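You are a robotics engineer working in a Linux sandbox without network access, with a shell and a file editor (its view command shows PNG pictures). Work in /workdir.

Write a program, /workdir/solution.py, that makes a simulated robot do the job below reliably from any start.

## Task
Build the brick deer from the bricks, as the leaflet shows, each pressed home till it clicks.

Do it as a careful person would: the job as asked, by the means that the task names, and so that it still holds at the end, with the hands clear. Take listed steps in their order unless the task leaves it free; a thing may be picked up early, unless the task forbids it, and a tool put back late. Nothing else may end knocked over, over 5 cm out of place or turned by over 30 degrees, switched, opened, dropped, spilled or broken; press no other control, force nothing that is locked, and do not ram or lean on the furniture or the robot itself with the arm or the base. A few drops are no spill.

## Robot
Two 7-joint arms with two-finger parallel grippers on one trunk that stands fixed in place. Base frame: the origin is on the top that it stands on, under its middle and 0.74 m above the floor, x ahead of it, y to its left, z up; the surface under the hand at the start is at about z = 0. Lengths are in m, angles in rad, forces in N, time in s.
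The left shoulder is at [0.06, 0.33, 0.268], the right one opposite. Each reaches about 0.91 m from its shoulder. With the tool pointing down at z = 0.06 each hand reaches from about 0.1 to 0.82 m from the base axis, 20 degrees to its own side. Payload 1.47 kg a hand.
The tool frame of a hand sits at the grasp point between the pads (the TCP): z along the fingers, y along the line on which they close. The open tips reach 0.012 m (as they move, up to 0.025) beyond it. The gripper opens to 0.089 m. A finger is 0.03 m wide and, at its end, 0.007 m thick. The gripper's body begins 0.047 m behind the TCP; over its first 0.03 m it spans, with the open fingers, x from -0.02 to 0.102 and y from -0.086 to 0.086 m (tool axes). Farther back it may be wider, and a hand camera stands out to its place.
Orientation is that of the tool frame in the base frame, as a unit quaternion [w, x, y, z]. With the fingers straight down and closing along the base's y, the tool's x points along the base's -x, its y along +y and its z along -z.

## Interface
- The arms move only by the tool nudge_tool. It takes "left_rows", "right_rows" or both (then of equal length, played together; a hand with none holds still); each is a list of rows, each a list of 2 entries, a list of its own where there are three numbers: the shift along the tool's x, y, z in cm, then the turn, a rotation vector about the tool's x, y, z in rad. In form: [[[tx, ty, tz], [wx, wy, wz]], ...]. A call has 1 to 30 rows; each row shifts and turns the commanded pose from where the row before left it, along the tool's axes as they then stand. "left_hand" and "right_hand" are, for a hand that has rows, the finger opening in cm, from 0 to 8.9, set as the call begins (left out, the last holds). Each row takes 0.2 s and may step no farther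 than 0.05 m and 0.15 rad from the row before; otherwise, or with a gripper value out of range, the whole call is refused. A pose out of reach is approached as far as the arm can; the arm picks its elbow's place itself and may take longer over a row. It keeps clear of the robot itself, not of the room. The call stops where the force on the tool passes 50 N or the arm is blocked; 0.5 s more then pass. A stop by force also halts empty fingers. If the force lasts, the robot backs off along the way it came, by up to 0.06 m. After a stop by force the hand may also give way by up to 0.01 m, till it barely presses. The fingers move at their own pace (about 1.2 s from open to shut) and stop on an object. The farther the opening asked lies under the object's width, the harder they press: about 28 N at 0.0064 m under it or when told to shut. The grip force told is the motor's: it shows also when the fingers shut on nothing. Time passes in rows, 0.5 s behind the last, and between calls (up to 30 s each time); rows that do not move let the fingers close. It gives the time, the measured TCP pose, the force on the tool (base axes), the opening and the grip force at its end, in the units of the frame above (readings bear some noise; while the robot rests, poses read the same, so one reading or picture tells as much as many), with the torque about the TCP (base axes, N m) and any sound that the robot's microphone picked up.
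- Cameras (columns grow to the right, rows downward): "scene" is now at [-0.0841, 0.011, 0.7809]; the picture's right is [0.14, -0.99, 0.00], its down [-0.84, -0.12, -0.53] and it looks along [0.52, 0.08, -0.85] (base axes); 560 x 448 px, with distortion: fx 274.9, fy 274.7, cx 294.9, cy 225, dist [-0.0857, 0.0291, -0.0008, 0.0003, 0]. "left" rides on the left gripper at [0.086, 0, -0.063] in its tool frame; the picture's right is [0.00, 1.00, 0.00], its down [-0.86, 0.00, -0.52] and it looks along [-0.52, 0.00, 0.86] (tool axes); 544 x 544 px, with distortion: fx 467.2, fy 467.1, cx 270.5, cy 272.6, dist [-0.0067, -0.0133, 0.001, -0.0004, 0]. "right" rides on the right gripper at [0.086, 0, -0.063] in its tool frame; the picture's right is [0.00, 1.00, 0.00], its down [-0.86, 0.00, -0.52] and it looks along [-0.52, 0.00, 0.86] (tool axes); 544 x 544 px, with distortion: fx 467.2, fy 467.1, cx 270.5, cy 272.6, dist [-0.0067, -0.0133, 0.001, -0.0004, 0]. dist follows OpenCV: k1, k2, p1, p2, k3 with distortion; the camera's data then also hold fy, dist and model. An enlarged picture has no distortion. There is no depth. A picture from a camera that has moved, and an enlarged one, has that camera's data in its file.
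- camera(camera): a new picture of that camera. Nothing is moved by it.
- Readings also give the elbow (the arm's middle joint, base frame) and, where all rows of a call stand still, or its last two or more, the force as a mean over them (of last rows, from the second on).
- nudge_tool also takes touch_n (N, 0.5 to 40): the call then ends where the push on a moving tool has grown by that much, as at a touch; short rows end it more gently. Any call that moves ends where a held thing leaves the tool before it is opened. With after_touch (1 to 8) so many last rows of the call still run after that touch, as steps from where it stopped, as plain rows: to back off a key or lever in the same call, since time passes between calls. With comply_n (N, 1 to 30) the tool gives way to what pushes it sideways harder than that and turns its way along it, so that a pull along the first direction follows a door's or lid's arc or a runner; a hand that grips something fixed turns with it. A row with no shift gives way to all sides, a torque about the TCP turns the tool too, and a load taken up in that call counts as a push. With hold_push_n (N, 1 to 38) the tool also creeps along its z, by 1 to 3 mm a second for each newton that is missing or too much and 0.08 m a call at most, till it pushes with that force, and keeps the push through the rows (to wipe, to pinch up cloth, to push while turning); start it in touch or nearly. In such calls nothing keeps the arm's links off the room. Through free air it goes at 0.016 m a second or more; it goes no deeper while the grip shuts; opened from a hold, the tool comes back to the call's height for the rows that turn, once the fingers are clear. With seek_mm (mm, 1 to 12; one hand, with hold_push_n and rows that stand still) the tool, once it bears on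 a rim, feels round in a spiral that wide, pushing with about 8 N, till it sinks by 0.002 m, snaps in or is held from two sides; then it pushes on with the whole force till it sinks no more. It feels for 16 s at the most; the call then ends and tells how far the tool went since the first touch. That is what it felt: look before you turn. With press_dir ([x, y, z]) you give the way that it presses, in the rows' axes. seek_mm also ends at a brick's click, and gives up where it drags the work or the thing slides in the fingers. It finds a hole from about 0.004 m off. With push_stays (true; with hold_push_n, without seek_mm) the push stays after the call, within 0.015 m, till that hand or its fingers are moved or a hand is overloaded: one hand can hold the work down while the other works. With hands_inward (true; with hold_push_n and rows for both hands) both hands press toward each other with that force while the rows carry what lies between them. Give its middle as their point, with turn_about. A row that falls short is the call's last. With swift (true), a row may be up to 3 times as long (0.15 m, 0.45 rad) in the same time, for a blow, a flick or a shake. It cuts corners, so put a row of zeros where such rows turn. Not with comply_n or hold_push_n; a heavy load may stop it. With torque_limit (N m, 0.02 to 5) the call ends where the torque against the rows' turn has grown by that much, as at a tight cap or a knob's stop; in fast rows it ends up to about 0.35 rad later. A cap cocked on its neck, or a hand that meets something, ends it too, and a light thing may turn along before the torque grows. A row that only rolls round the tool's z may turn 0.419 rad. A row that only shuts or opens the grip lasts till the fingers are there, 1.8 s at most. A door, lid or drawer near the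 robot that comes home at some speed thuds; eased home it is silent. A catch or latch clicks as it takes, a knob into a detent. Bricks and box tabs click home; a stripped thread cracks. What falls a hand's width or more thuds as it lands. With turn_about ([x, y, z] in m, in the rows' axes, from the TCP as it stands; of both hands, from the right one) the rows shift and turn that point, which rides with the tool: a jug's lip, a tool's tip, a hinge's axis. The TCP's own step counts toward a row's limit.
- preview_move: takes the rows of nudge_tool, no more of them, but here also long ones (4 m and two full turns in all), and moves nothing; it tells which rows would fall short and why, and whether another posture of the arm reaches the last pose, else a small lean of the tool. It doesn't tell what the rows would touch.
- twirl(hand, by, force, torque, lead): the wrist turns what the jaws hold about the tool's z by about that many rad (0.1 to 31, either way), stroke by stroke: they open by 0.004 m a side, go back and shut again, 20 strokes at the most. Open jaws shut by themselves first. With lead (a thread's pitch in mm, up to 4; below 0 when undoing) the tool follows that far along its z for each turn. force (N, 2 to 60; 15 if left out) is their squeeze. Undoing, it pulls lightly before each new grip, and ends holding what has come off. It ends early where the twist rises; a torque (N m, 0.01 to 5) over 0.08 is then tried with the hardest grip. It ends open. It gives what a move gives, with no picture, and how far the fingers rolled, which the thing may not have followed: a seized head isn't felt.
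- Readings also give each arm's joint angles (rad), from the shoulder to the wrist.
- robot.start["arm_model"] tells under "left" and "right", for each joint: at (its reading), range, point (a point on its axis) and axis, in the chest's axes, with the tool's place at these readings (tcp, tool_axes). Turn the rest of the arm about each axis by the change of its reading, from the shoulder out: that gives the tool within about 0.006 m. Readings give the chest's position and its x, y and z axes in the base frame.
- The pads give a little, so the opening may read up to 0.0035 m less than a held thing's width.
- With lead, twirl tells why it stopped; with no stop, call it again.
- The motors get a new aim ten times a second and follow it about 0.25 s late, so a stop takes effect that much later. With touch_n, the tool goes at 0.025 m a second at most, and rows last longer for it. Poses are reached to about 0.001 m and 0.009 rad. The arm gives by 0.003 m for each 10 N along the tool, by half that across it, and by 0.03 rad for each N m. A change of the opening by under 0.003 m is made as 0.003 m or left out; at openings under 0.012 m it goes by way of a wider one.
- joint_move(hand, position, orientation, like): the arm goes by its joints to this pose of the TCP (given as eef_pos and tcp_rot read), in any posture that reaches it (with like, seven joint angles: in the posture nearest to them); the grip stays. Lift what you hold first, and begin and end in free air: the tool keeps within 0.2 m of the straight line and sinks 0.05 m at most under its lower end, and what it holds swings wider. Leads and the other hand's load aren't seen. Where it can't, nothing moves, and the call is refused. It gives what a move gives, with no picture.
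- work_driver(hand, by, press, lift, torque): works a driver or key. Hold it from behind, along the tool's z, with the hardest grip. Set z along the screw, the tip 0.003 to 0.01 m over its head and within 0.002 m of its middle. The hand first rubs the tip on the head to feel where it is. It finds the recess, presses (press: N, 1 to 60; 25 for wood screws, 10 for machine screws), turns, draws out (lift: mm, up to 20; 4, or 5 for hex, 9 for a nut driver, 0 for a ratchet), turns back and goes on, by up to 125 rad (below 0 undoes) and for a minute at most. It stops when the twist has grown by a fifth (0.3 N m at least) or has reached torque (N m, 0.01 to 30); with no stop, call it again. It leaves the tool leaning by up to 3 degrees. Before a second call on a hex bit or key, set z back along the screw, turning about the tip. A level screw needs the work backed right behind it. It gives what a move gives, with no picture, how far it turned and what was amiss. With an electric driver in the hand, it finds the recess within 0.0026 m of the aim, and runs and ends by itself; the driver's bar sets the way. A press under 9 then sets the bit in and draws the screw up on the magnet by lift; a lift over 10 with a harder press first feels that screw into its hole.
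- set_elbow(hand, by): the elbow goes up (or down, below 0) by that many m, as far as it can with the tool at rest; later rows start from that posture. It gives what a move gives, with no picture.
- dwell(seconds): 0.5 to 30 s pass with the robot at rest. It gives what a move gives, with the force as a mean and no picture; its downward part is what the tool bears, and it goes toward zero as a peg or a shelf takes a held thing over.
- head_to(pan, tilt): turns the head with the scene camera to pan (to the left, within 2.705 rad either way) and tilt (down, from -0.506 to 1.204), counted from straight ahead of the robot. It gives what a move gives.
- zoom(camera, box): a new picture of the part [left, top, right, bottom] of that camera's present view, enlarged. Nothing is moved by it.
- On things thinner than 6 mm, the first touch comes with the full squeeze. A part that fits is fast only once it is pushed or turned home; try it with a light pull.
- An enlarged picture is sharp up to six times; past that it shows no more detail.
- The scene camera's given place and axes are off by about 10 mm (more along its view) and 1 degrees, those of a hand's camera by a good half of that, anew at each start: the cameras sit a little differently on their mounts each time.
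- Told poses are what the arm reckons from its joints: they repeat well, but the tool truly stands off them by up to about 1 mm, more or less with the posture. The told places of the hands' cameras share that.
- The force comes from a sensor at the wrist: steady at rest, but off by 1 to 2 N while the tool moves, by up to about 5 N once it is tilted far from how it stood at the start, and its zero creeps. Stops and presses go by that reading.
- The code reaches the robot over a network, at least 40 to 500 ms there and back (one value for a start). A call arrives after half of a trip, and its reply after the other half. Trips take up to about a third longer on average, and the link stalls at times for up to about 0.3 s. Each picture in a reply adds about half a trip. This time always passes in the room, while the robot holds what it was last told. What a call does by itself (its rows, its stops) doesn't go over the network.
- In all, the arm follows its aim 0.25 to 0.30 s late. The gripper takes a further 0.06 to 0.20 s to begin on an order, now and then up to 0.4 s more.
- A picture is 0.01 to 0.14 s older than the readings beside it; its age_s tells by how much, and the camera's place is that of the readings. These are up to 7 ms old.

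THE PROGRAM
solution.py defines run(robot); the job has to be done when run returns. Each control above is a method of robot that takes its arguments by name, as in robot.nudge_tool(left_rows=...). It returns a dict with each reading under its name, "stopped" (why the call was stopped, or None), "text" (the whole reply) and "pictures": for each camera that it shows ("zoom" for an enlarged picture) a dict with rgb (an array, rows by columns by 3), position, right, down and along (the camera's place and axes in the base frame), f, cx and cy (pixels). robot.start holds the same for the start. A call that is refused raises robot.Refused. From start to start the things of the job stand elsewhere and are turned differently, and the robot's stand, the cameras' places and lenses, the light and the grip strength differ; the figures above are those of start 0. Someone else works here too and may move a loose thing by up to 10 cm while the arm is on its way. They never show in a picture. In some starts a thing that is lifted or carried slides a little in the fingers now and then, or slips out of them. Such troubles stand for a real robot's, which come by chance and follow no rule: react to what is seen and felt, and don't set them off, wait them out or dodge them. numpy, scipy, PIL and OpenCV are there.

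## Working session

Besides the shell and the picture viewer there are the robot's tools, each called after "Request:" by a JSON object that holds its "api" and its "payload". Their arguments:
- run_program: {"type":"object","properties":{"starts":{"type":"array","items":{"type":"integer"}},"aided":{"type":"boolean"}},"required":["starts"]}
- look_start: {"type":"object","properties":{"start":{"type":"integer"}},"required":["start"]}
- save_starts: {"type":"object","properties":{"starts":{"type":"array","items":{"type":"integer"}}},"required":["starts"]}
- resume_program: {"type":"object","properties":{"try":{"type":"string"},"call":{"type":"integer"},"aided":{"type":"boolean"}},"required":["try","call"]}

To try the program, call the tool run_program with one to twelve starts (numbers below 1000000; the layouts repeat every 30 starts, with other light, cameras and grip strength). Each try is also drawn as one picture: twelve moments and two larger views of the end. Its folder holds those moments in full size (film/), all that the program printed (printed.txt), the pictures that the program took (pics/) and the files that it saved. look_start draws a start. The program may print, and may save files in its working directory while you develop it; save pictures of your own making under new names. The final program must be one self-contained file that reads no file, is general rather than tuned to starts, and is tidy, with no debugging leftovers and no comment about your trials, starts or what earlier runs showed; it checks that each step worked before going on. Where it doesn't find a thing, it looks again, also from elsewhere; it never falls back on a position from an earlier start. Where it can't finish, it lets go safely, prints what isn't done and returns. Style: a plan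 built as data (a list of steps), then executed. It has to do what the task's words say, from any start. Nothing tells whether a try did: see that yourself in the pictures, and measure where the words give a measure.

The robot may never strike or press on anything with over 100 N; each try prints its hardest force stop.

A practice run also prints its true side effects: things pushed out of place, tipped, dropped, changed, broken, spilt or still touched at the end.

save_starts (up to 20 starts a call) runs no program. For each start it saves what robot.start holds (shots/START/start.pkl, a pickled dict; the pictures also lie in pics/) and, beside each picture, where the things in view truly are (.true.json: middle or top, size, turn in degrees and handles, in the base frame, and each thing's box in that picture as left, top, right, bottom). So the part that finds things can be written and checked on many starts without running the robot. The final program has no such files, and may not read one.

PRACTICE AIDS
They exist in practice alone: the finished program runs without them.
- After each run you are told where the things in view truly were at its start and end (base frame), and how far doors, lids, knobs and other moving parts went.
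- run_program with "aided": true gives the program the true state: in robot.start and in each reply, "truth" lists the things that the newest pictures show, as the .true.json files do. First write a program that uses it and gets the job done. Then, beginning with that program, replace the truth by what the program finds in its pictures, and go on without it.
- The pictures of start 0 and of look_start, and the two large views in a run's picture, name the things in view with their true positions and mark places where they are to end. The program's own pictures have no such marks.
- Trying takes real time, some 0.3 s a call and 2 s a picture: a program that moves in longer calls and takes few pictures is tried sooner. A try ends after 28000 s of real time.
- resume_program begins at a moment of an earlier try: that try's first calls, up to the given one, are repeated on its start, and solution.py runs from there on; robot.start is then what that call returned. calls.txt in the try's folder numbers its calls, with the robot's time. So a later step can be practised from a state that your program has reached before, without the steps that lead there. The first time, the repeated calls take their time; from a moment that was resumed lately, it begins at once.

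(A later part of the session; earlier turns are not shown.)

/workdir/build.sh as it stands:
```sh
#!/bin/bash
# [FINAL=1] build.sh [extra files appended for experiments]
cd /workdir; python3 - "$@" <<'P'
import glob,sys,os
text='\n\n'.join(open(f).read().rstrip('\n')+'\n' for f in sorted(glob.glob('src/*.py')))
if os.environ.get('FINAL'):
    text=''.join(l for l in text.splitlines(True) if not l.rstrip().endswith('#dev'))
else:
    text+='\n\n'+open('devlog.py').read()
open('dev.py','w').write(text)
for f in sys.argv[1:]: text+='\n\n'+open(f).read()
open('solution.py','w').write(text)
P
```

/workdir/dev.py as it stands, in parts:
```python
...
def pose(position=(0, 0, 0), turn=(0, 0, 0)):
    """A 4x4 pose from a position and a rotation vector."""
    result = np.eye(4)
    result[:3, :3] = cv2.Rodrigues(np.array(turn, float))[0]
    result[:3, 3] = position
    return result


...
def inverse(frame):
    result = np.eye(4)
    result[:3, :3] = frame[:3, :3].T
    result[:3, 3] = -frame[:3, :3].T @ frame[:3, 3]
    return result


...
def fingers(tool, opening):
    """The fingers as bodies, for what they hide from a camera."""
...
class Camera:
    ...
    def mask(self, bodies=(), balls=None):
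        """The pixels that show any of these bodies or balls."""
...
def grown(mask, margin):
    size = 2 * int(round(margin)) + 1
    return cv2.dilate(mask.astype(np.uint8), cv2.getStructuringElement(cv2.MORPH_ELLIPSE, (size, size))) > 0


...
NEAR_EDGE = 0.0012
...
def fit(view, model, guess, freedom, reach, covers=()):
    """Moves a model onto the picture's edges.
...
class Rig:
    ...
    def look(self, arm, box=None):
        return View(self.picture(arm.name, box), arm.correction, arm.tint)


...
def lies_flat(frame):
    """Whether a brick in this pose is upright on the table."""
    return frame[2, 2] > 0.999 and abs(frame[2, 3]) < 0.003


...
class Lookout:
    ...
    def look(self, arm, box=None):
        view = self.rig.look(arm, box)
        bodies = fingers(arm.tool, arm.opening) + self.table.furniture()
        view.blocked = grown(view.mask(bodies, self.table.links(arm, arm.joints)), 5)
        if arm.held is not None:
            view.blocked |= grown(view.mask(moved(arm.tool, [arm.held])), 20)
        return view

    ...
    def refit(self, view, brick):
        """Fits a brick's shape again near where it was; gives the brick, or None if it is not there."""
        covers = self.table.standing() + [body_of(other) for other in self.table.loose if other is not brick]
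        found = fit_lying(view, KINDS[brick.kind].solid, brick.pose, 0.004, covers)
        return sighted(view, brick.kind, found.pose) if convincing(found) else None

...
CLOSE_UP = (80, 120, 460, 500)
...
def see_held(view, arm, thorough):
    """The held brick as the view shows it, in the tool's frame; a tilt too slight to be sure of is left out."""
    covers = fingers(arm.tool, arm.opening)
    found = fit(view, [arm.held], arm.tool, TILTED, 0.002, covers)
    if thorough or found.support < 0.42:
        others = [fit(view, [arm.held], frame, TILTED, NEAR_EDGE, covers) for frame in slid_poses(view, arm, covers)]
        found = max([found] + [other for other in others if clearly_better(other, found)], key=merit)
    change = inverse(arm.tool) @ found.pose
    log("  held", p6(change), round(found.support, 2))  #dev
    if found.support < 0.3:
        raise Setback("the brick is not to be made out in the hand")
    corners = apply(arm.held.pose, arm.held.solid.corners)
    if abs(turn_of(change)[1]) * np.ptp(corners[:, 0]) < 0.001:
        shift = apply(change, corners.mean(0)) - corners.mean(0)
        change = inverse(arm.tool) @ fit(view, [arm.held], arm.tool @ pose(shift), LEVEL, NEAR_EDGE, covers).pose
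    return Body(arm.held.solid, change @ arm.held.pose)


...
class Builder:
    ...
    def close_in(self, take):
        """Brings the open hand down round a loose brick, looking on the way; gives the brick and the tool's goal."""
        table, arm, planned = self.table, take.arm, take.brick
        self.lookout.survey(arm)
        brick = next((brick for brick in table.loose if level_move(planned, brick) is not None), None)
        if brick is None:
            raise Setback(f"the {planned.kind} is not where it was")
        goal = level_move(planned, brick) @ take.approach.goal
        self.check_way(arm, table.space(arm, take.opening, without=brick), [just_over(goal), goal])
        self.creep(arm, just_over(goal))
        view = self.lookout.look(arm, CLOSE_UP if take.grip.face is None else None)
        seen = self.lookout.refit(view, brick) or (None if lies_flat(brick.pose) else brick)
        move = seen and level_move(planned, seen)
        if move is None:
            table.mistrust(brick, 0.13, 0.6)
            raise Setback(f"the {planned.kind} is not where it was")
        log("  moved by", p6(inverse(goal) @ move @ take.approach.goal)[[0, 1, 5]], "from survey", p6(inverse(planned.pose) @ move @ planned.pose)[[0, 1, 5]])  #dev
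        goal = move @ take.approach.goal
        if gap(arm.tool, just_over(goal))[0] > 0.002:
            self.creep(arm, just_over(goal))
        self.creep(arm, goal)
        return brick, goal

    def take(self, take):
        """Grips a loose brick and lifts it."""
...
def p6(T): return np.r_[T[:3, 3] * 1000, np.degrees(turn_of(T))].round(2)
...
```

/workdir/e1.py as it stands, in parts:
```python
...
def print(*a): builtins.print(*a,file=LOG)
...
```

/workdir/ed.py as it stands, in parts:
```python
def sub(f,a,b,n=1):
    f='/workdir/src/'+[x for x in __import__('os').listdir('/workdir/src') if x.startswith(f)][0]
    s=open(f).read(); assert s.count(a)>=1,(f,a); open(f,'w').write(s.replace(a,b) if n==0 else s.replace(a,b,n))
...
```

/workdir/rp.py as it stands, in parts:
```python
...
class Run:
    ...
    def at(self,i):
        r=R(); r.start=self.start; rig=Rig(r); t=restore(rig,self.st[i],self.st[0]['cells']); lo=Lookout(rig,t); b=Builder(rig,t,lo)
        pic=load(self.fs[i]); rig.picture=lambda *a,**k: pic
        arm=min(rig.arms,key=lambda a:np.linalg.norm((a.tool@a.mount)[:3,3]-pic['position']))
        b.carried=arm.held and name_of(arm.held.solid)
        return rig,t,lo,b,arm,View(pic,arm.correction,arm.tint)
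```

```bash
cd /workdir && cat src/10*.py src/15*.py src/20*.py src/30*.py
```

```text
"""Builds the brick deer of the leaflet on its base plate."""

import itertools
import re
from collections import Counter, namedtuple
from contextlib import contextmanager

import cv2
import numpy as np
from scipy.ndimage import binary_fill_holes
from scipy.optimize import least_squares
from scipy.sparse.csgraph import dijkstra
from scipy.spatial.transform import Rotation

PITCH = 0.016
BRICK = 0.0192
PLATE = 0.0064
STUD_HEIGHT = 0.00415
STUD_RADIUS = 0.0046
BORE_RADIUS = 0.00292
PLAY = 0.00025
SLOPE_LIP = 0.004
WALL = 0.003
TUBE_RADII, PIN_RADII = (0.0048, 0.0065), (0.0033,)
BASE_TOP = PLATE + STUD_HEIGHT

CHANCE = np.random.default_rng(0)


# ---------------------------------------------------------------- poses

def pose(position=(0, 0, 0), turn=(0, 0, 0)):
    """A 4x4 pose from a position and a rotation vector."""
    result = np.eye(4)
    result[:3, :3] = cv2.Rodrigues(np.array(turn, float))[0]
    result[:3, 3] = position
    return result


def flat(x, y, yaw, z=0.0):
    return pose((x, y, z), (0, 0, yaw))


def inverse(frame):
    result = np.eye(4)
    result[:3, :3] = frame[:3, :3].T
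    result[:3, 3] = -frame[:3, :3].T @ frame[:3, 3]
    return result


def apply(frame, points):
    return np.asarray(points) @ frame[:3, :3].T + frame[:3, 3]


def turn_of(frame):
    return Rotation.from_matrix(frame[..., :3, :3]).as_rotvec()


def yaw_of(frame):
    return np.arctan2(frame[1, 0], frame[0, 0])


def levelled(frame):
    return flat(frame[0, 3], frame[1, 3], yaw_of(frame))


def raised(frame, height):
    return pose((0, 0, height)) @ frame


def gap(first, second):
    """Distance and angle between two poses."""
    step = inverse(first) @ second
    return np.linalg.norm(step[:3, 3]), np.linalg.norm(turn_of(step))


def unit(vectors):
    return vectors / np.maximum(np.linalg.norm(vectors, axis=-1, keepdims=True), 1e-12)


def nearest(frames, frame):
    """The one of these poses that is turned least against a given one."""
    return max(frames, key=lambda other: (other[:3, :3] * frame[:3, :3]).sum())
# ---------------------------------------------------------------- the plan

# The leaflet's steps: the brick, its middle on the base plate (in studs; x runs from the tail to the head),
# the height of its underside (in plates), whether it lies crosswise, and how many studs it is pressed onto.
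Step = namedtuple("Step", "name kind x y level crosswise studs")
PLAN = [
    Step("hind hoof", "black 2x2", -2, 0, 1, False, 4),
    Step("front hoof", "black 2x2", 2, 0, 1, False, 4),
    Step("hind leg", "brown 2x2", -2, 0, 4, False, 4),
    Step("front leg", "brown 2x2", 2, 0, 4, False, 4),
    Step("body", "brown 2x6", 0, 0, 7, False, 8),
    Step("tail", "white slope", -2, 0, 10, False, 4),
    Step("chest", "white 2x2", 2, 0, 10, False, 4),
    Step("neck", "brown 2x2", 2, 0, 13, False, 4),
    Step("head", "brown 2x3", 2.5, 0, 16, False, 4),
    Step("brow", "brown 2x4 plate", 2, 0, 19, True, 4),
    Step("right antler's stem", "beige 1x2", 2, -1.5, 20, False, 2),
    Step("left antler's stem", "beige 1x2", 2, 1.5, 20, False, 2),
    Step("right antler's top", "beige 1x4 plate", 2, -1.5, 23, False, 2),
    Step("left antler's top", "beige 1x4 plate", 2, 1.5, 23, False, 2),
]

# If a joint was heard to come apart, the finished deer is pressed once more from the top: the step whose brick
# is pressed, the spot (as above), the force, and the fingers' opening (one finger on each antler).
Firming = namedtuple("Firming", "step x y level force opening")
FIRMINGS = [
    Firming(PLAN[5], -2.5, 0, 13, 20, 0.0),
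    Firming(PLAN[13], 2, 0, 24, 25, 0.041),
]


def seat_of(step):
    """Where a step's brick belongs, in the base plate's frame."""
    return flat(step.x * PITCH, step.y * PITCH, step.crosswise * np.pi / 2, step.level * PLATE)
# ---------------------------------------------------------------- solids

OUTER, STUD_RIM, INNER = range(3)


def circle(steps):
    angles = (np.arange(steps) + 0.5) * 2 * np.pi / steps
    return np.c_[np.cos(angles), np.sin(angles), 0 * angles]


class Solid:
    """A convex (x, z) profile drawn out along y, and points along its edges; with studs, it is a hollow brick."""

    def __init__(self, profile, width, studs=(), spacing=0.002):
        profile = np.array(profile, float)
        count = len(profile)
        self.corners = np.array([(x, side * width / 2, z) for side in (-1, 1) for x, z in profile])
        self.studs = np.array(studs, float).reshape(-1, 3)
        sides = unit(np.roll(profile, -1, 0) - profile)
        self.normals = np.array([(dz, 0, -dx) for dx, dz in sides] + [(0, 1, 0), (0, -1, 0)], float)
        self.offsets = (self.corners @ self.normals.T).max(0)
        self.low, self.high = self.corners.min(0), self.corners.max(0)
        self.size = self.high - self.low
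        pairs = [(i, i + count) for i in range(count)]
        pairs += [(i + k, (i + 1) % count + k) for i in range(count) for k in (0, count)]
        lines = list(self.corners[np.array(pairs)])
        tops = self.studs + (0, 0, STUD_HEIGHT)
        circles = [(top, radius) for radius in (STUD_RADIUS, BORE_RADIUS) for top in tops]
        if len(self.studs):
            rim = (self.high - WALL) * [(1, 1, 0), (-1, 1, 0), (-1, -1, 0), (1, -1, 0)]
            lines += zip(rim, np.roll(rim, 1, 0))
            tubes = [(x, 0, 0) for x in np.arange(self.low[0] - PLAY + PITCH, self.high[0], PITCH)]
            circles += itertools.product(tubes, TUBE_RADII if width > PITCH else PIN_RADII)
        points, tangents = [], []
        for a, b in lines:
            steps = max(int(np.linalg.norm(b - a) / spacing), 2)
            points.append(a + np.outer((np.arange(steps) + 0.5) / steps, b - a))
            tangents.append(np.tile(unit(b - a), (steps, 1)))
        for centre, radius in circles:
            ring = circle(max(int(6 * radius / spacing), 6))
            points.append(centre + radius * ring)
            tangents.append(np.cross((0, 0, 1), ring))
        self.points, self.tangents = np.vstack(points), np.vstack(tangents)
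        ranks = np.full(len(points), INNER)
        ranks[:len(pairs)], ranks[len(lines):len(lines) + len(tops)] = OUTER, STUD_RIM
        self.ranks = np.repeat(ranks, list(map(len, points)))
        self.hull = np.vstack([self.corners] + [top + STUD_RADIUS * circle(12) for top in tops])
        self.middle = (self.hull.min(0) + self.hull.max(0)) / 2

    def hides(self, eye, points):
        """Which of the points are hidden from the eye (all in the solid's own frame)."""
        rays = eye - points
        rays = unit(rays)
        reach = np.linalg.norm(eye - points, axis=1)
        room = self.offsets - 0.00005 - points @ self.normals.T
        rate = rays @ self.normals.T
        cut = room / np.where(np.abs(rate) < 1e-9, 1e-9, rate)
        enter = np.where(rate <= -1e-9, cut, 0).max(1)
        leave = np.minimum(np.where(rate > -1e-9, cut, np.inf).min(1), reach)
        hidden = leave > np.maximum(enter, 0)
        if len(self.studs):
            rise = np.where(np.abs(rays[:, 2]) < 1e-6, 1e-6, rays[:, 2])
            ends = (self.high[2] + np.array([[0], [STUD_HEIGHT - 0.0002]]) - points[:, 2]) / rise
            first, last = np.maximum(ends.min(0), 0), ends.max(0)
            test = np.flatnonzero(~hidden & (last > 0))
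            apart = self.studs[None, :, :2] - points[test, None, :2]
            way = rays[test, None, :2]
            closest = (apart * way).sum(2) / np.maximum((way * way).sum(2), 1e-9)
            closest = np.clip(closest, first[test, None], last[test, None])
            hidden[test] = (np.linalg.norm(apart - closest[..., None] * way, axis=2) < STUD_RADIUS + 0.0003).any(1)
        return hidden


def block(length, width, height, studs=(), spacing=0.002):
    half = length / 2
    return Solid([(-half, 0), (half, 0), (half, height), (-half, height)], width, studs, spacing)


def studded(columns, rows, height, spacing=0.002):
    studs = [((i - (columns - 1) / 2) * PITCH, (j - (rows - 1) / 2) * PITCH, height)
             for i in range(columns) for j in range(rows)]
    return block(columns * PITCH - 2 * PLAY, rows * PITCH - 2 * PLAY, height, studs, spacing)


def sloped():
    half = PITCH - PLAY
    profile = [(-half, 0), (half, 0), (half, SLOPE_LIP), (0, BRICK), (-half, BRICK)]
    return Solid(profile, 2 * half, [(-PITCH / 2, side * PITCH / 2, BRICK) for side in (-1, 1)])


Body = namedtuple("Body", "solid pose")

# A face is named by the direction, in the brick's frame, that points down when the brick lies on it.
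BOTTOM, TOP, FRONT, BACK, LEFT, RIGHT = (0, 0, -1), (0, 0, 1), (1, 0, 0), (-1, 0, 0), (0, 1, 0), (0, -1, 0)
RAMP, STUD_RIMS = (0.711, 0, 0.703), (0, 0.797, 0.605)

# halfway: the faces from which one turn of the hand sets it upright; rests: other faces that it can land on.
Kind = namedtuple("Kind", "solid colour symmetry halfway rests")
AROUND = (FRONT, BACK, LEFT, RIGHT)

BASE = studded(10, 6, PLATE, 0.003)
TWO_BY_TWO = studded(2, 2, BRICK)
KINDS = {
    "black 2x2": Kind(TWO_BY_TWO, "black", 4, AROUND, (TOP,)),
    "brown 2x2": Kind(TWO_BY_TWO, "brown", 4, AROUND, (TOP,)),
    "white 2x2": Kind(TWO_BY_TWO, "white", 4, AROUND, (TOP,)),
    "white slope": Kind(sloped(), "white", 1, (BACK,), (TOP, LEFT, RIGHT, RAMP)),
    "brown 2x3": Kind(studded(3, 2, BRICK), "brown", 2, AROUND, (TOP,)),
    "brown 2x6": Kind(studded(6, 2, BRICK), "brown", 2, (FRONT, BACK), (TOP, LEFT)),
    "brown 2x4 plate": Kind(studded(4, 2, PLATE), "brown", 2, (LEFT, RIGHT), (TOP,)),
    "beige 1x2": Kind(studded(2, 1, BRICK), "beige", 2, AROUND, (TOP,)),
    "beige 1x4 plate": Kind(studded(4, 1, PLATE), "beige", 2, (LEFT, RIGHT), (TOP, STUD_RIMS)),
}


def alike(kind, frame):
    """The poses in which a brick looks the same as in this one."""
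    count = KINDS[kind].symmetry
    return [frame @ flat(0, 0, 2 * np.pi * i / count) for i in range(count)]


def grounded(solid, frame, floor=0.0):
    return raised(frame, floor - apply(frame, solid.hull)[:, 2].min())


def tipped(solid, frame, turn):
    """The pose after a turn, given in the base's axes, about the solid's middle."""
    middle = apply(frame, solid.middle)
    return pose(middle, turn) @ pose(-middle) @ frame


def resting(solid, frame, face):
    """The pose after tipping over onto a face by the shortest way."""
    down = frame[:3, :3] @ unit(np.array(face, float))
    axis = np.cross(down, BOTTOM) + 1e-9 * frame[:3, 0]
    return grounded(solid, tipped(solid, frame, unit(axis) * np.arccos(np.clip(-down[2], -1, 1))))


def lying_poses(kind, point, yaw):
    """The poses in which a brick can lie on the table about a point, with edges in this direction."""
    faces, result = (BOTTOM,) + KINDS[kind].halfway + KINDS[kind].rests, []
    for face, quarter in itertools.product(faces, range(4)):
        rest = resting(KINDS[kind].solid, flat(point[0], point[1], yaw + quarter * np.pi / 2), face)
        if all(gap(nearest(alike(kind, rest), other), other)[1] > 0.01 for other in result):
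            result.append(rest)
    return result


def finger_reach(opening):
    """How far the fingertips stand beyond the TCP; they swing on 55 mm links."""
    return np.sqrt(0.055 ** 2 - (opening / 2 - 0.009) ** 2) - 0.03


PAD = block(0.031, 0.008, 0.07, spacing=0.05)
RIB = block(0.02, 0.015, 0.06, spacing=0.05)
KNUCKLE = block(0.03, 0.05, 0.05, spacing=0.05)


def fingers(tool, opening):
    """The fingers as bodies, for what they hide from a camera."""
    bodies = []
    for side in (-1, 1):
        for solid, behind in ((PAD, 0.0), (RIB, 0.009), (KNUCKLE, 0.036)):
            place = (0, side * (opening + solid.size[1]) / 2, finger_reach(opening) - behind - solid.size[2])
            bodies.append(Body(solid, tool @ pose(place)))
    return bodies


def moved(frame, bodies):
    return [Body(body.solid, frame @ body.pose) for body in bodies]


def hidden_by(bodies, eye, points):
    hidden = np.zeros(len(points), bool)
    for body in bodies:
        back = inverse(body.pose)
        rest = np.flatnonzero(~hidden)
        hidden[rest] = body.solid.hides(apply(back, eye), apply(back, points[rest]))
    return hidden
# ---------------------------------------------------------------- pictures and edge fitting

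def told_pose(picture):
    frame = np.eye(4)
    axes = np.c_[picture["right"], picture["down"], picture["along"]]
    frame[:3, :3] = Rotation.from_matrix(axes).as_matrix()
    frame[:3, 3] = picture["position"]
    return frame


class Camera:
    """A pinhole camera at a place."""

    def __init__(self, picture, frame):
        self.f = picture["f"]
        self.centre = np.array([picture["cx"], picture["cy"]])
        self.shape = np.array(np.shape(picture["rgb"])[1::-1])
        self.pose = frame

    @property
    def eye(self):
        return self.pose[:3, 3]

    def project(self, points):
        local = (points - self.eye) @ self.pose[:3, :3]
        return self.centre + self.f * local[..., :2] / np.maximum(local[..., 2:], 1e-3)

    def rays(self, pixels):
        return (np.asarray(pixels, float) - self.centre) / self.f @ self.pose[:3, :2].T + self.pose[:3, 2]

    def ground(self, pixels, height=0.0):
        """Where the rays of these pixels meet a level plane."""
        rays = self.rays(pixels)
        return self.eye + rays * (height - self.eye[2]) / np.minimum(rays[..., 2:], -1e-3)

    def pixels(self, step=1):
        return np.dstack(np.meshgrid(*(np.arange((step - 1) / 2, size, step) for size in self.shape)))

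    def shows(self, pixels, margin=3):
        return ((pixels >= margin) & (pixels <= self.shape - 1 - margin)).all(-1)

    def scale(self, point):
        """Pixels to the metre at this point."""
        return self.f / np.maximum((point - self.eye) @ self.pose[:3, 2], 0.02)

    def normals(self, points, tangents):
        along = unit(self.project(points + 1e-4 * tangents) - self.project(points))
        return np.stack([-along[..., 1], along[..., 0]], -1)

    def meets(self, balls, rays):
        """Which of these rays run into any of the balls."""
        apart = balls[:, :3] - self.eye
        spare = (apart ** 2).sum(1) - balls[:, 3] ** 2
        return (unit(rays) @ apart[spare > 0].T > np.sqrt(spare[spare > 0])).any(-1)

    def mask(self, bodies=(), balls=None):
        """The pixels that show any of these bodies or balls."""
        mask = np.zeros(self.shape[::-1], np.uint8)
        if balls is not None:
            coarse = self.meets(balls, self.rays(self.pixels(4))).astype(np.uint8)
            mask = cv2.resize(coarse, mask.shape[::-1], interpolation=cv2.INTER_NEAREST)
        for body in bodies:
            points = apply(body.pose, np.vstack([body.solid.hull, body.solid.points]))
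            points = points[(points - self.eye) @ self.pose[:3, 2] > 0.015]
            if len(points) > 2:
                cv2.fillConvexPoly(mask, cv2.convexHull(np.round(self.project(points)).astype(np.int32)), 1)
        return mask > 0


class View(Camera):
    """A picture without distortion, with its camera and its edge strengths.

    blocked: the pixels that are to be ignored; puzzling: those that show something unexplained.
    """

    def __init__(self, picture, correction=np.eye(4), tint=1.0):
        self.told = told_pose(picture)
        super().__init__(picture, self.told @ correction)
        self.rgb = np.asarray(picture["rgb"])
        if picture.get("dist") is not None:
            lens = np.array([[self.f, 0, picture["cx"]], [0, picture["fy"], picture["cy"]], [0, 0, 1]])
            ideal = np.array([[self.f, 0, picture["cx"]], [0, self.f, picture["cy"]], [0, 0, 1]])
            maps = cv2.initUndistortRectifyMap(lens, np.array(picture["dist"], float), None, ideal,
                                               self.rgb.shape[1::-1], cv2.CV_32FC1)
            self.rgb = cv2.remap(self.rgb, *maps, cv2.INTER_CUBIC, borderMode=cv2.BORDER_REPLICATE)
        self.smooth = cv2.GaussianBlur(np.float32(self.rgb / tint), (0, 0), 0.8)
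        across = cv2.Scharr(self.smooth, -1, 1, 0, scale=1 / 32)
        down = cv2.Scharr(self.smooth, -1, 0, 1, scale=1 / 32)
        self.tensor = np.dstack([(across * across).sum(2), (across * down).sum(2), (down * down).sum(2)])
        self.slope = np.sqrt(self.tensor[..., 0] + self.tensor[..., 2])
        self.noise = max(float(np.percentile(self.slope, 35)), 0.4)
        self.blocked, self.puzzling = np.zeros((2, *self.slope.shape), bool)

    def clear(self, pixels, margin=3):
        """Which of these pixels are in the picture and not blocked."""
        columns, rows = np.moveaxis(np.clip(np.round(pixels), 0, self.shape - 1).astype(int), -1, 0)
        return self.shows(pixels, margin) & ~self.blocked[rows, columns]

    def greenness(self):
        red, green, blue = np.moveaxis(self.smooth, -1, 0)
        return (green - np.maximum(red, blue)) / (green + 15)

    def edge_strength(self, pixels, normals):
        """Strength of an edge across these normals, in units of the picture's grain."""
        xx, xy, yy = np.moveaxis(sample(self.tensor, pixels), -1, 0)
        across = xx * normals[..., 0] ** 2 + 2 * xy * normals[..., 0] * normals[..., 1] + yy * normals[..., 1] ** 2
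        return np.sqrt(np.maximum(across - 2 * (xx + yy - across), 0)) / self.noise


def sample(image, pixels):
    listed = pixels.reshape(-1, 2).astype(np.float32)
    padded = np.zeros((len(listed) // 1024 + 1, 1024, 2), np.float32)
    padded.reshape(-1, 2)[:len(listed)] = listed
    values = cv2.remap(image, padded, None, cv2.INTER_LINEAR)
    return values.reshape(-1, *image.shape[2:])[:len(listed)].reshape(pixels.shape[:-1] + image.shape[2:])


def grown(mask, margin):
    size = 2 * int(round(margin)) + 1
    return cv2.dilate(mask.astype(np.uint8), cv2.getStructuringElement(cv2.MORPH_ELLIPSE, (size, size))) > 0


def blobs(mask, least):
    """The pixel lists of a mask's connected parts, largest first."""
    _, labels, facts, _ = cv2.connectedComponentsWithStats(mask.astype(np.uint8))
    order = [i for i in np.argsort(-facts[:, cv2.CC_STAT_AREA]) if i and facts[i, cv2.CC_STAT_AREA] >= least]
    return [np.argwhere(labels == i)[:, ::-1] for i in order]


NEAR_EDGE = 0.0012
Outline = namedtuple("Outline", "points tangents owner ranks")
Matches = namedtuple("Matches", "points normals targets weights")
Fit = namedtuple("Fit", "pose support outline agrees")


def outline(view, model, frame, covers=()):
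    """The model's edge points that the view shows, in the model's frame."""
    points = np.vstack([apply(body.pose, body.solid.points) for body in model])
    tangents = np.vstack([body.solid.tangents @ body.pose[:3, :3].T for body in model])
    owner = np.concatenate([np.full(len(body.solid.points), i) for i, body in enumerate(model)])
    ranks = np.concatenate([body.solid.ranks for body in model])
    placed = apply(frame, points)
    rays = unit(placed - view.eye) @ frame[:3, :3]
    end_on = np.abs((rays * tangents).sum(1)) > 0.97
    tops = np.array([body.pose[:3, 2] for body in model])[owner]
    end_on |= (ranks == INNER) & (np.abs((rays * tops).sum(1)) < 0.25)
    keep = np.flatnonzero(view.clear(view.project(placed), 4) & ~end_on)
    keep = keep[~hidden_by(moved(frame, model) + list(covers), view.eye, placed[keep])]
    return Outline(points[keep], tangents[keep], owner[keep], ranks[keep])


def match_edges(view, lines, frame, reach):
    """For each outline point, the likeliest edge within reach pixels along its normal."""
    placed = apply(frame, lines.points)
    pixels = view.project(placed)
    normals = view.normals(placed, lines.tangents @ frame[:3, :3].T)
    steps = np.arange(-np.ceil(reach) - 1, np.ceil(reach) + 2)
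    tangents = normals[:, None, ::-1] * (1, -1)
    probes = pixels[:, None] + steps[:, None] * normals[:, None]
    strength = sum(view.edge_strength(probes + side * tangents, normals[:, None]) for side in (-1.5, 0, 1.5)) / 3
    inner = strength[:, 1:-1]
    peak = (inner >= strength[:, :-2]) & (inner > strength[:, 2:]) & (inner > 1.5)
    clarity = inner ** 2 / (inner ** 2 + 12)
    best = (peak * clarity * inner ** 0.25 * np.exp(-(steps[1:-1] / reach) ** 2)).argmax(1)
    rows = np.arange(len(best))
    before, here, after = (strength[rows, best + k] for k in range(3))
    shift = steps[best + 1] + 0.5 * (before - after) / np.minimum(before - 2 * here + after, -1e-6) * peak[rows, best]
    return Matches(lines.points, normals, (normals * pixels).sum(1) + shift, peak[rows, best] * clarity[rows, best])


def misses(view, matches, frame):
    return (view.project(apply(frame, matches.points)) * matches.normals).sum(1) - matches.targets


def best_shift(view, lines, frame, reach, step):
    """The pose, shifted by up to reach along its x and y, in which an outline lies best on the edges."""
    count = int(reach / step) + 1
    shifts = np.array(list(itertools.product(*[np.linspace(-reach, reach, 2 * count + 1)] * 2, [0])))
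    some = slice(None, None, len(lines.points) // 400 + 1)
    placed = apply(frame, lines.points[some])
    normals = view.normals(placed, lines.tangents[some] @ frame[:3, :3].T)
    strength = view.edge_strength(view.project(placed + (shifts @ frame[:3, :3].T)[:, None]), normals) ** 2
    weights = np.where(lines.ranks[some] == OUTER, 2.0, 1.0)
    return frame @ pose(shifts[(strength / (strength + 20) @ weights).argmax()])


def fit(view, model, guess, freedom, reach, covers=()):
    """Moves a model onto the picture's edges.

    freedom: how far (m, rad) it is expected to be from the guess along and about its own axes;
    reach: how far (m) from their places its edges are first looked for.
    """
    stiffness = np.diag(np.maximum(freedom, 1e-7) ** -2.0)
    scale = view.scale(apply(guess, apply(model[-1].pose, model[-1].solid.middle)))
    finest = max(2.0, 0.0004 * scale)
    if reach > NEAR_EDGE:
        lines = outline(view, model, guess, covers)
        guess = best_shift(view, lines, guess, reach, max(2 / scale, reach / 16)) if len(lines.points) else guess
    frame, change = guess, np.zeros(6)
    widths = np.geomspace(max(min(reach, NEAR_EDGE) * scale, finest), finest, 5)
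    for stage, width in enumerate(widths):
        if stage % 2 == 0:
            lines = outline(view, model, frame, covers)
            if len(lines.points) < 12:
                return Fit(guess, 0.0, lines, np.zeros(len(lines.points)))
        matches = match_edges(view, lines, frame, width)
        for tolerance in (1.2 * width, 0.9 * width, 0.7 * width):
            error = misses(view, matches, frame)
            nudged = [misses(view, matches, frame @ pose(step[:3], step[3:])) for step in 1e-5 * np.eye(6)]
            slopes = (np.transpose(nudged) - error[:, None]) / 1e-5
            weights = matches.weights * np.maximum(1 - (error / tolerance) ** 2, 0) ** 2 / width ** 2
            change -= np.linalg.solve(slopes.T @ (weights[:, None] * slopes) + stiffness,
                                      slopes.T @ (weights * error) + stiffness @ change)
            frame = guess @ pose(change[:3], change[3:])
    agrees = matches.weights * np.exp(-(misses(view, matches, frame) / (0.7 * finest)) ** 2)
    return Fit(frame, float(agrees.mean()), lines, agrees)
```

```bash
cd /workdir && cat src/65*.py; cat t47.py; cat rp.py
```

```text
# ---------------------------------------------------------------- moving about and looking

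VIEW_YAWS = np.arange(8) * np.pi / 4
PLUMB = 0.54
LYING_BASE = (0.004, 0.004, 0.0004, 0.002, 0.002, 0.03)
SEARCH_VIEWS, VIEWS_BEFORE_HINTS = 16, 5


def travel(table, arm, joints):
    """Takes an arm to a posture through free air, after parking the other one."""
    partner = table.rig.other(arm)
    legs = [(arm, joints)]
    if np.abs(partner.joints - partner.parked()).max() > 0.4:
        legs.insert(0, (partner, partner.parked()))
    for mover, goal in legs:
        space = table.space(mover, mover.opening, mover.held, TRAVEL_MARGIN, other=table.rig.other(mover).joints)
        for attempt in range(6):
            start, route = mover.joints, space.route(mover.joints, goal, attempt)
            if route is not None and all(table.rig.swing(mover, posture) for posture in route):
                mover.trail = [start] + route
                break
        else:
            mover.shunned.append(goal)
            raise Setback(f"there is no clear way for the {mover.name} arm")
        log("  travel", mover.name, len(route), np.abs(mover.joints - goal).max().round(2), space.clearance(np.array([mover.joints, goal])))  #dev


def scene_view(rig):
    """The scene camera's picture, with its colour cast removed and the robot blocked out."""
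    picture = rig.picture("scene")
    plain = View(picture)
    ahead = (np.abs(plain.ground(plain.pixels())[..., :2] - (0.3, 0)) < (0.15, 0.2)).all(-1)
    view = View(picture, tint=table_tint(plain, ahead))
    view.blocked = view.mask(balls=np.vstack([POLE] + [arm.cover(arm.joints, 0.015) for arm in rig.arms]))
    return view


def look_over_room(rig):
    """Raises both arms out of the scene camera's way, and finds the leaflet, the wall and the cup."""
    for arm in rig.arms:
        rig.swing(arm, arm.parked())
    view = scene_view(rig)
    leaflet, score = find_leaflet(view)
    for pan in (0.0, -0.6, 0.6):
        if score < 0.9:
            rig.move("head_to", pan=pan, tilt=1.0)
            view = scene_view(rig)
            leaflet, score = find_leaflet(view)
    log("leaflet", p6(leaflet), score)  #dev
    if score < 0.7:
        raise Setback("the leaflet is not to be seen")
    wall = find_wall(view, leaflet)
    local = apply(inverse(wall), view.ground(view.pixels()))
    top = (local[..., 0] < 0.15) & (local[..., 0] > -0.85) & (np.abs(local[..., 1]) < 0.85) & ~view.blocked
    return Table(rig, leaflet, wall, find_cups(view, top & ~grown(view.mask([Body(LEAFLET, leaflet)]), 6))), view


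def sharpness(distances):
    """How well bricks are told apart from these distances, from 0 to 1."""
    return np.interp(distances, (0.2, 0.45, 0.6, 0.8), (0.98, 0.9, 0.5, 0.0))


class Lookout:
    """Looks for things and keeps what is known of the table up to date."""

    def __init__(self, rig, table):
        self.rig, self.table = rig, table

    def look(self, arm, box=None):
        view = self.rig.look(arm, box)
        bodies = fingers(arm.tool, arm.opening) + self.table.furniture()
        view.blocked = grown(view.mask(bodies, self.table.links(arm, arm.joints)), 5)
        if arm.held is not None:
            view.blocked |= grown(view.mask(moved(arm.tool, [arm.held])), 20)
        return view

    def open_top(self, view):
        return self.table.covers(view.ground(view.pixels())) & ~view.blocked

    def vantage(self, arms, aims, distances, points, weights, leans=(PLUMB, 0.2), avoid=()):
        """Moves one of the arms to where its camera sees most of the weighted points; gives that arm."""
        options = []
        for arm in arms:
            goals = np.array([arm.facing(*way) for way in itertools.product(aims, distances, VIEW_YAWS, leans)])
            goals = goals[np.linalg.norm(arm.wrists(goals), axis=1) < WRIST_REACH - 0.02]
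            hidden = arm.camera(np.eye(4)).mask(fingers(np.eye(4), arm.opening) + [arm.held] * bool(arm.held))

            def worth(tool, arm=arm, hidden=hidden):
                camera = arm.camera(tool)
                pixels = camera.project(points)
                columns, rows = np.clip(pixels, 0, camera.shape - 1).astype(int).T
                shown = camera.shows(pixels, 35) & ~hidden[rows, columns]
                novelty = min([gap(tool, used)[1] / 2 for used in avoid] + [1]) + 0.05
                return weights * shown * sharpness(np.linalg.norm(points - camera.eye, axis=1)) * novelty

            goals = goals[np.argsort([-worth(goal).sum() for goal in goals])]
            joints, which = arm.postures(goals, (0.0, 0.5, -0.5))
            if not len(which):
                continue
            free = self.table.space(arm, arm.opening, arm.held, TRAVEL_MARGIN).clearance(joints) > 0.02
            free &= ~arm.contorted(joints)
            handicaps = np.exp(-0.04 * arm.effort(arm.joints, joints) - 0.15 * arm.strain(joints)) * free
            for goal in np.unique(which[free])[:40]:
                best = np.argmax(handicaps * (which == goal))
                camera = arm.camera(goals[goal])
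                blocked = hidden_by(self.table.furniture() + self.table.standing(), camera.eye, points)
                blocked |= camera.meets(self.table.links(arm, joints[best])[:-len(hand_balls(0)) - len(LINK_BALLS)],
                                        points - camera.eye)
                options.append((worth(goals[goal])[~blocked].sum() * handicaps[best], arm, joints[best]))
        for gain, arm, joints in sorted(options, key=lambda option: -option[0])[:1]:
            if gain > 0:
                travel(self.table, arm, joints)
                return arm
        raise Setback("there is no place to look from")

    def take_hints(self, view):
        """Makes the cells worth a look where the scene camera shows something unknown, and those that it cannot see."""
        table = self.table
        known = table.furniture() + table.standing() + [body_of(brick) for brick in table.loose]
        allowed = self.open_top(view) & ~grown(view.mask(known), 3)
        pixels = view.project(table.cells)
        marked = sample(np.float32(grown(sharp_edges(view) & allowed, 3)), pixels)
        shown = sample(np.float32(allowed), pixels) > 0.5
        table.interest = np.where(shown, 0.03 + 2 * marked, np.maximum(table.interest, 0.1))

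    def green_misfit(self, view, base):
        """The area (cm2) in which the view's green and the base's pose disagree; green that is covered counts less."""
        scale = view.scale(base[:3, 3])
        margin = 0.004 * scale + 0.008 * view.f
        plate = view.mask([Body(BASE, base)])
        judged = self.open_top(view) & ~grown(view.mask(moved(base, self.table.built)), margin)
        judged &= ~view.mask([Body(LEAFLET, self.table.leaflet @ pose((-0.025, y, 0))) for y in (-0.025, 0.025)])
        green = cv2.morphologyEx(np.uint8(view.greenness() > 0.07), cv2.MORPH_OPEN, np.ones((3, 3))) > 0
        covered = ~grown(~plate, margin) & ~grown(green, margin)
        wrong = (green & ~grown(plate, margin)) + (0.1 if self.table.fallen else 0.2) * covered
        return wrong[judged].sum() / (0.01 * scale) ** 2

    def fit_base(self, view, freedom=LYING_BASE, depths=(0.0,)):
        """Finds the base, with what stands on it, in a view that shows all of it; gives the fit or None.

        depths: how much farther than the camera's place suggests the base may seem to be.
        """
        table = self.table
        rough = find_base(view, self.open_top(view))
        if rough is None or not rough[1]:
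            return None
        turns = [rough[0], rough[0] @ flat(0, 0, np.pi)]
        turns = turns if len(table.built) % 2 or len(table.built) > 5 else [nearest(turns, table.base)]
        guesses = [pose(depth * unit(turn[:3, 3] - view.eye)) @ turn for turn in turns for depth in depths]
        level = freedom[:3] + (0.0001, 0.0001, 0.03)
        found = max((fit(view, table.work(), guess, level, 0.005) for guess in guesses), key=merit)
        for _ in range(2):
            found = fit(view, table.work(), found.pose, freedom, 0.001)
        log("  base fit", p6(found.pose), round(found.support, 2), round(self.green_misfit(view, found.pose), 1))  #dev
        return found if found.support > 0.35 and self.green_misfit(view, found.pose) < 4 else None

    def face_base(self, arms, avoid=()):
        corners = apply(self.table.base, BASE.corners * (1.15, 1.25, 0) + (0, 0, 0.011))
        return self.vantage(arms, [self.table.base[:3, 3]], (0.27, 0.33, 0.42, 0.52), corners, 1.0, (0.0, 0.9), avoid)

    def faces(self, arm, body):
        """Whether a hand's camera has a brick of the work before it."""
        camera = arm.camera(arm.tool)
        corners = apply(body.pose, body.solid.corners)
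        covered = hidden_by(fingers(arm.tool, arm.opening), camera.eye, corners)
        return (camera.shows(camera.project(corners)) & ~covered).mean() > 0.4 and gap(camera.pose, body.pose)[0] < 0.3

    def face_brick(self, body, avoid):
        middle = apply(body.pose, body.solid.middle)
        about = middle + 1.4 * (apply(body.pose, body.solid.corners) - middle)
        return self.vantage(self.rig.arms, [middle], (0.2, 0.27), about, 1.0, (0.0, 0.9), avoid)

    def park(self):
        for arm in self.rig.arms:
            if np.abs(arm.joints - arm.parked()).max() > 0.4:
                travel(self.table, arm, arm.parked())

    def spot_base(self, view=None):
        """Takes the base's rough pose from the scene camera."""
        table = self.table
        self.park()
        for pan in (None, 0.0, -0.6, 0.6):
            if pan is not None:
                self.rig.move("head_to", pan=pan, tilt=1.0)
            view = view if view and pan is None else scene_view(self.rig)
            found = find_base(view, self.open_top(view) & ~grown(view.mask(table.furniture()), 3))
            if found is not None:
                turns = [found[0], found[0] @ flat(0, 0, np.pi)]
                table.base = turns[0] if table.base is None else nearest(turns, table.base)
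                self.take_hints(view)
                return
        raise Setback("the base plate is not to be seen")

    def calibrate(self, arm):
        """Finds how the hand's camera sits and what its colour cast is, from three views of the base."""
        sightings, tools = [], []
        for _ in range(8):
            self.face_base([arm], tools[-2:])
            tools.append(arm.tool)
            if len(tools) == 1:
                view = self.look(arm)
                arm.tint = table_tint(view, self.open_top(view))
            view = self.look(arm)
            found = self.fit_base(view, (0.005, 0.005, 0.008, 0.02, 0.02, 0.03), np.linspace(-0.036, 0.036, 13))
            if found is None:
                self.spot_base()
                continue
            sightings = sightings[-2:] + [(view.told, inverse(view.pose) @ found.pose)]
            self.table.base = levelled(found.pose)
            if len(sightings) == 3:
                correction, base, misfit = mount_correction(sightings, self.table.base)
                log("calibrated", arm.name, p6(correction), p6(base), round(misfit, 1), arm.tint)  #dev
                if misfit < 4:
                    arm.correction, self.table.base = correction, base
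                    return
        raise Setback(f"the {arm.name} hand's camera could not be calibrated")

    def study_leaflet(self):
        """Looks at the leaflet from near by, to keep clear of it by a small margin."""
        table = self.table
        border = on_sheet(list(itertools.product((-0.225, 0, 0.225), (-0.01, 0.15, 0.31))))
        border = apply(table.leaflet, border - (0.04, 0, 0) + (0, 0, 0.02))
        arm = self.vantage(self.rig.arms, [border.mean(0)], (0.45, 0.52, 0.6), border, 1.0, (-0.3, 0.0, PLUMB, 1.0))
        view = self.rig.look(arm)
        view.blocked = grown(view.mask(fingers(arm.tool, arm.opening), table.links(arm, arm.joints)), 5)
        leaflet, score = settle_leaflet(view, table.leaflet, 0.08)
        log("leaflet", p6(leaflet), score)  #dev
        if score > 0.3:
            table.leaflet = leaflet

    def locate_base(self):
        """Finds the base again after it was moved."""
        for _ in range(3):
            found = self.fit_base(self.look(self.face_base(self.rig.arms)))
            if found is not None:
                self.table.base = levelled(found.pose)
                return
            self.spot_base()
        raise Setback("the base plate could not be found again")

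    def refit(self, view, brick):
        """Fits a brick's shape again near where it was; gives the brick, or None if it is not there."""
        covers = self.table.standing() + [body_of(other) for other in self.table.loose if other is not brick]
        found = fit_lying(view, KINDS[brick.kind].solid, brick.pose, 0.004, covers)
        return sighted(view, brick.kind, found.pose) if convincing(found) else None

    def recheck(self, view, brick, bare):
        """Like refit, but the colour has to be right too."""
        seen = self.refit(view, brick)
        background = seen and table_colour(view, view.mask([body_of(seen)]), bare)
        if background is None or KINDS[brick.kind].colour not in colours_of(view, body_of(seen), background):
            return None
        return seen

    def bare_top(self, view):
        """The pixels that look onto the table beside the work."""
        margin = 0.003 * view.scale(self.table.base[:3, 3]) + 2
        return self.open_top(view) & ~grown(view.mask(self.table.standing()), margin)

    def survey(self, arm):
        """Takes a picture and notes the loose bricks in it; gives the view."""
        table = self.table
        view = self.look(arm)
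        misfit = self.green_misfit(view, table.base)
        if misfit > 4:
            log("  green misfit", misfit)  #dev
            raise BaseMoved("the base plate is not where it was")
        bare = self.bare_top(view)
        found, left = find_bricks(view, table, bare, off_green(view, table) & bool(table.fallen))
        allowed = self.open_top(view) & ~view.mask(table.standing()[1:])
        fresh = [sighted(view, kind, seen.pose) for kind, seen in found]
        for blob in left:
            view.puzzling[blob[:, 1], blob[:, 0]] = True
        self.tick_off(view, arm, allowed)
        kept = [self.reconcile(view, allowed, bare, brick, fresh) for brick in table.loose]
        table.loose = [brick for brick in kept if brick is not None] + fresh
        log("  survey", arm.name, len(found), len(left), "known", len(table.loose), "green", round(misfit, 1))  #dev
        return view

    def tick_off(self, view, arm, allowed):
        """Lowers the worth of the cells that a view shows; puzzling ones keep some, the more if they are cut off."""
        table = self.table
        pixels = view.project(table.cells)
        distances = np.linalg.norm(table.cells - view.eye, axis=1)
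        shown = sample(np.float32(~grown(~allowed, 4)), pixels) > 0.5
        doubtful = sample(np.float32(grown(view.puzzling, 8)), pixels) > 0.5
        table.interest *= 1 - sharpness(distances) * np.where(shown, 1, 0.15 * view.shows(pixels))
        table.interest[doubtful] = np.maximum(table.interest, table.patience)[doubtful]
        window = np.pad(~view.mask(fingers(arm.tool, arm.opening)), 1)
        room = sample(cv2.distanceTransform(np.uint8(window), cv2.DIST_L2, 3), pixels + 1) / view.scale(table.cells)
        table.patience *= np.where(doubtful & shown, np.where(room > 0.05, 0.4, 0.8), 1)

    def reconcile(self, view, allowed, bare, brick, fresh):
        """What is to be kept of a known brick after a new view; removes poorer sightings of it from fresh."""
        middle = middle_of(brick)
        distance = np.linalg.norm(middle - view.eye)
        poorer = distance > max(0.3, 1.3 * brick.distance)
        for i, other in enumerate(fresh):
            if np.linalg.norm(middle_of(other) - middle) < 0.018:
                if poorer:
                    del fresh[i]
                return brick if poorer else None
        pixels = np.round(view.project(apply(brick.pose, KINDS[brick.kind].solid.corners))).astype(int)
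        inside = view.mask([body_of(brick)])
        if not view.shows(pixels).all() or allowed[inside].mean() < 0.7:
            return brick
        if view.puzzling[inside].mean() > 0.15:
            return brick if distance > 0.3 else self.recheck(view, brick, bare)
        again = self.recheck(view, brick, bare)
        if again is None:
            log("  gone", brick.kind, p6(brick.pose))  #dev
            self.table.heed(middle, 0.13, 0.5)
        return again

    def search_work(self, kind):
        """Looks from two sides whether a fallen brick has stayed on top of the work."""
        table, tools = self.table, []
        tops = np.vstack(table.ledges()) + (0, 0, 0.003)
        about = (tops[:, None] + (0.025 * circle(4) + (0, 0, BRICK))).reshape(-1, 3)
        for _ in range(2):
            arm = self.vantage(self.rig.arms, [tops.mean(0)], (0.22, 0.28), np.vstack([tops, about]), 1.0, avoid=tools)
            tools.append(arm.tool)
            view = self.survey(arm)
            frame = find_perched(view, table, kind) if table.wants(kind) else None
            brick = None if frame is None else self.recheck(view, Loose(kind, frame, 0.25), self.bare_top(view))
            table.loose += [brick] * (brick is not None)
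            if not table.wants(kind):
                return

    def aims(self):
        """Cells to aim a camera at, most of them by their worth; this fades, as some cannot be seen from anywhere."""
        table = self.table
        chosen = table.cells[CHANCE.choice(len(table.cells), 10, p=table.interest / table.interest.sum())]
        table.interest[np.any([table.near(cell, 0.03) for cell in chosen], axis=0)] *= 0.8
        return np.vstack([chosen, CHANCE.choice(table.cells, 4)])

    def search(self, kind):
        """Looks about for bricks of this kind; for one that has fallen, on the work too, and from nearer."""
        table = self.table
        fallen, tools = kind in table.fallen, []
        for count in range(SEARCH_VIEWS):
            if table.wants(kind) and fallen and table.built and count == (0 if table.over_work else SEARCH_VIEWS // 2):
                table.over_work = False
                self.search_work(kind)
            if not table.wants(kind):
                return
            if count == VIEWS_BEFORE_HINTS:
                self.park()
                self.take_hints(scene_view(self.rig))
            if count % VIEWS_BEFORE_HINTS == 0:
                table.recount()
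            distances = (0.23,) if fallen and count % 2 == 0 else (0.25, 0.42)
            tops = table.cells + (0, 0, 0.011)
            arm = self.vantage(self.rig.arms, self.aims(), distances, tops, table.interest, avoid=tools[3:][-3:])
            tools.append(arm.tool)
            self.survey(arm)
        if not table.known(kind):
            table.doubt(kind)
            raise Setback(f"no {kind} is to be found")
from rp import *
import dev
ims=[]
r=Run('runs/037_start141')
for i,s in enumerate(r.st):
    if 396<=s['call']<=404:
        rig,t,lo,b,arm,view=r.at(i); view=lo.look(arm); im=canvas(view).copy(); im[view.blocked]=im[view.blocked]*np.array([1,1,1.5]).clip(0,255)
        br=min(t.loose,key=lambda b:np.linalg.norm(b.pose[:2,3]-(0,.232)))
        f=fit_lying(view,KINDS[br.kind].solid,br.pose,.004,t.standing()); drawfit(im,view,f); print(s['call'],br.kind,p6(br.pose),p6(f.pose),f.support,len(f.agrees)); ims.append(cv2.resize(im,(400,400)))
ims=ims[-2:]
r=Run('runs/037_start138')
for i,s in enumerate(r.st):
    if 250<=s['call']<=271 and s['held'][0] and 'zoom' in r.fs[i]:
        rig,t,lo,b,arm,view=r.at(i); im=canvas(view).copy(); h=see_held(view,arm,False); f=fit(view,[h],arm.tool,(1e-5,)*6,NEAR_EDGE,fingers(arm.tool,arm.opening)); drawfit(im,view,f); cv2.putText(im,str(s['call']),(2,24),0,.9,(0,255,255)); ims.append(cv2.resize(im,(400,400)))
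grid(ims,4)
from dv import *
import dev
class R:
    class Refused(Exception): pass
class Run:
    def __init__(self,d):
        self.d=d=glob.glob('runs/'+d+'*')[0] if not d.startswith('runs') else d; self.s=int(d.split('start')[1].split('_')[0]); self.st=[]
        with open(d+'/states.pkl','rb') as f:
            try:
                while 1: self.st.append(pickle.load(f))
            except EOFError: pass
        self.fs=sorted(glob.glob(d+'/pics/*.png'),key=lambda f:int(f.split('/')[-1].split('_')[0]))[-len(self.st):]
        k=self.s if os.path.exists(f'shots/{self.s}') else self.s%30
        self.start=start(k)
    def index(self,call): return int(np.argmin([abs(s['call']-call) for s in self.st]))
    def at(self,i):
        r=R(); r.start=self.start; rig=Rig(r); t=restore(rig,self.st[i],self.st[0]['cells']); lo=Lookout(rig,t); b=Builder(rig,t,lo)
        pic=load(self.fs[i]); rig.picture=lambda *a,**k: pic
        arm=min(rig.arms,key=lambda a:np.linalg.norm((a.tool@a.mount)[:3,3]-pic['position']))
        b.carried=arm.held and name_of(arm.held.solid)
        return rig,t,lo,b,arm,View(pic,arm.correction,arm.tint)
```

```bash
cd /workdir && cat ed.py && python3 - <<'P'
from ed import *
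sub('65','''    def look(self, arm, box=None):
        view = self.rig.look(arm, box)
''','''    def look(self, arm):
        view = self.rig.look(arm)
''')
sub('65','''    def recheck(self, view, brick, bare):''','''    def close_up(self, arm, brick, box):
        """Like refit, in a new picture of a brick that lies just ahead of the open fingers."""
        view = self.rig.look(arm, box)
        view.blocked = grown(view.mask(fingers(arm.tool, arm.opening)), 5)
        return self.refit(view, brick)

    def recheck(self, view, brick, bare):''')
sub('80','''        view = self.lookout.look(arm, CLOSE_UP if take.grip.face is None else None)
        seen = self.lookout.refit(view, brick) or (None if lies_flat(brick.pose) else brick)
''','''        seen = self.lookout.close_up(arm, brick, CLOSE_UP if take.grip.face is None else None)
        seen = seen or (None if lies_flat(brick.pose) else brick)
''')
sub('80','if thorough or found.support < 0.42:','if thorough or found.support < 0.6:')
P
./build.sh; grep -n "\.look(" src/*.py; cat > t48.py <<'P'
from rp import *
import dev, time
r=Run('runs/037_start141')
for i,s in enumerate(r.st):
    if 396<=s['call']<=460 and 'zoom' in r.fs[i] and not any(s['held']):
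        rig,t,lo,b,arm,view=r.at(i)
        br=min(t.loose,key=lambda b:np.linalg.norm(b.pose[:2,3]-arm.tool[:2,3]))
        seen=lo.close_up(arm,br,CLOSE_UP); print(s['call'],br.kind,p6(br.pose),seen and p6(seen.pose))
r=Run('runs/037_start138')
for i,s in enumerate(r.st):
    if 250<=s['call']<=271 and s['held'][0] and 'zoom' in r.fs[i]:
        rig,t,lo,b,arm,view=r.at(i); t0=time.time(); h=see_held(view,arm,False); f=fit(view,[h],arm.tool,(1e-5,)*6,NEAR_EDGE,fingers(arm.tool,arm.opening)); print(s['call'],p6(h.pose@inverse(arm.held.pose)),f.support,time.time()-t0)
P
python3 t48.py; python3 t47.py
```

```text
def sub(f,a,b,n=1):
    f='/workdir/src/'+[x for x in __import__('os').listdir('/workdir/src') if x.startswith(f)][0]
    s=open(f).read(); assert s.count(a)>=1,(f,a); open(f,'w').write(s.replace(a,b) if n==0 else s.replace(a,b,n))
def between(f,a,b,new):
    f='/workdir/src/'+[x for x in __import__('os').listdir('/workdir/src') if x.startswith(f)][0]
    s=open(f).read(); i=s.index(a); j=s.index(b,i) if b else len(s); open(f,'w').write(s[:i]+new+s[j:])
src/65_lookout.py:70:        view = self.rig.look(arm)
src/65_lookout.py:201:                view = self.look(arm)
src/65_lookout.py:203:            view = self.look(arm)
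src/65_lookout.py:224:        view = self.rig.look(arm)
src/65_lookout.py:234:            found = self.fit_base(self.look(self.face_base(self.rig.arms)))
src/65_lookout.py:249:        view = self.rig.look(arm, box)
src/65_lookout.py:269:        view = self.look(arm)
src/80_builder.py:185:        view = self.rig.look(arm, CLOSE_UP)
src/80_builder.py:284:        arm.held = see_held(self.rig.look(arm, CLOSE_UP), arm, True)
255 [ 0.12  0.39 -0.36  0.   -0.   -0.66] 0.709850875464752 0.06690716743469238
258 [-0.1  -0.1   4.28 -0.    0.    0.39] 0.7307980328807745 0.45603227615356445
260 [-3.82 -0.5   5.3  -0.    0.    0.12] 0.7210662858568174 0.46962714195251465
265 [-4.31 -1.11  5.59 -0.   -0.    0.62] 0.602341006685099 0.49765563011169434
271 [-5.08 -1.05  6.78 -0.   -0.   -0.18] 0.6678783792875221 0.45384764671325684
402 brown 2x2 [ -4.5  231.79   0.04  -0.01   0.    45.21] [ -6.09 232.49   0.01  -0.01  -0.    45.53] 0.9461175255681014 28
404 brown 2x2 [ -4.5  231.79   0.04  -0.01   0.    45.21] [ -6.22 232.36   0.04  -0.01   0.    45.21] 0.0 8
```

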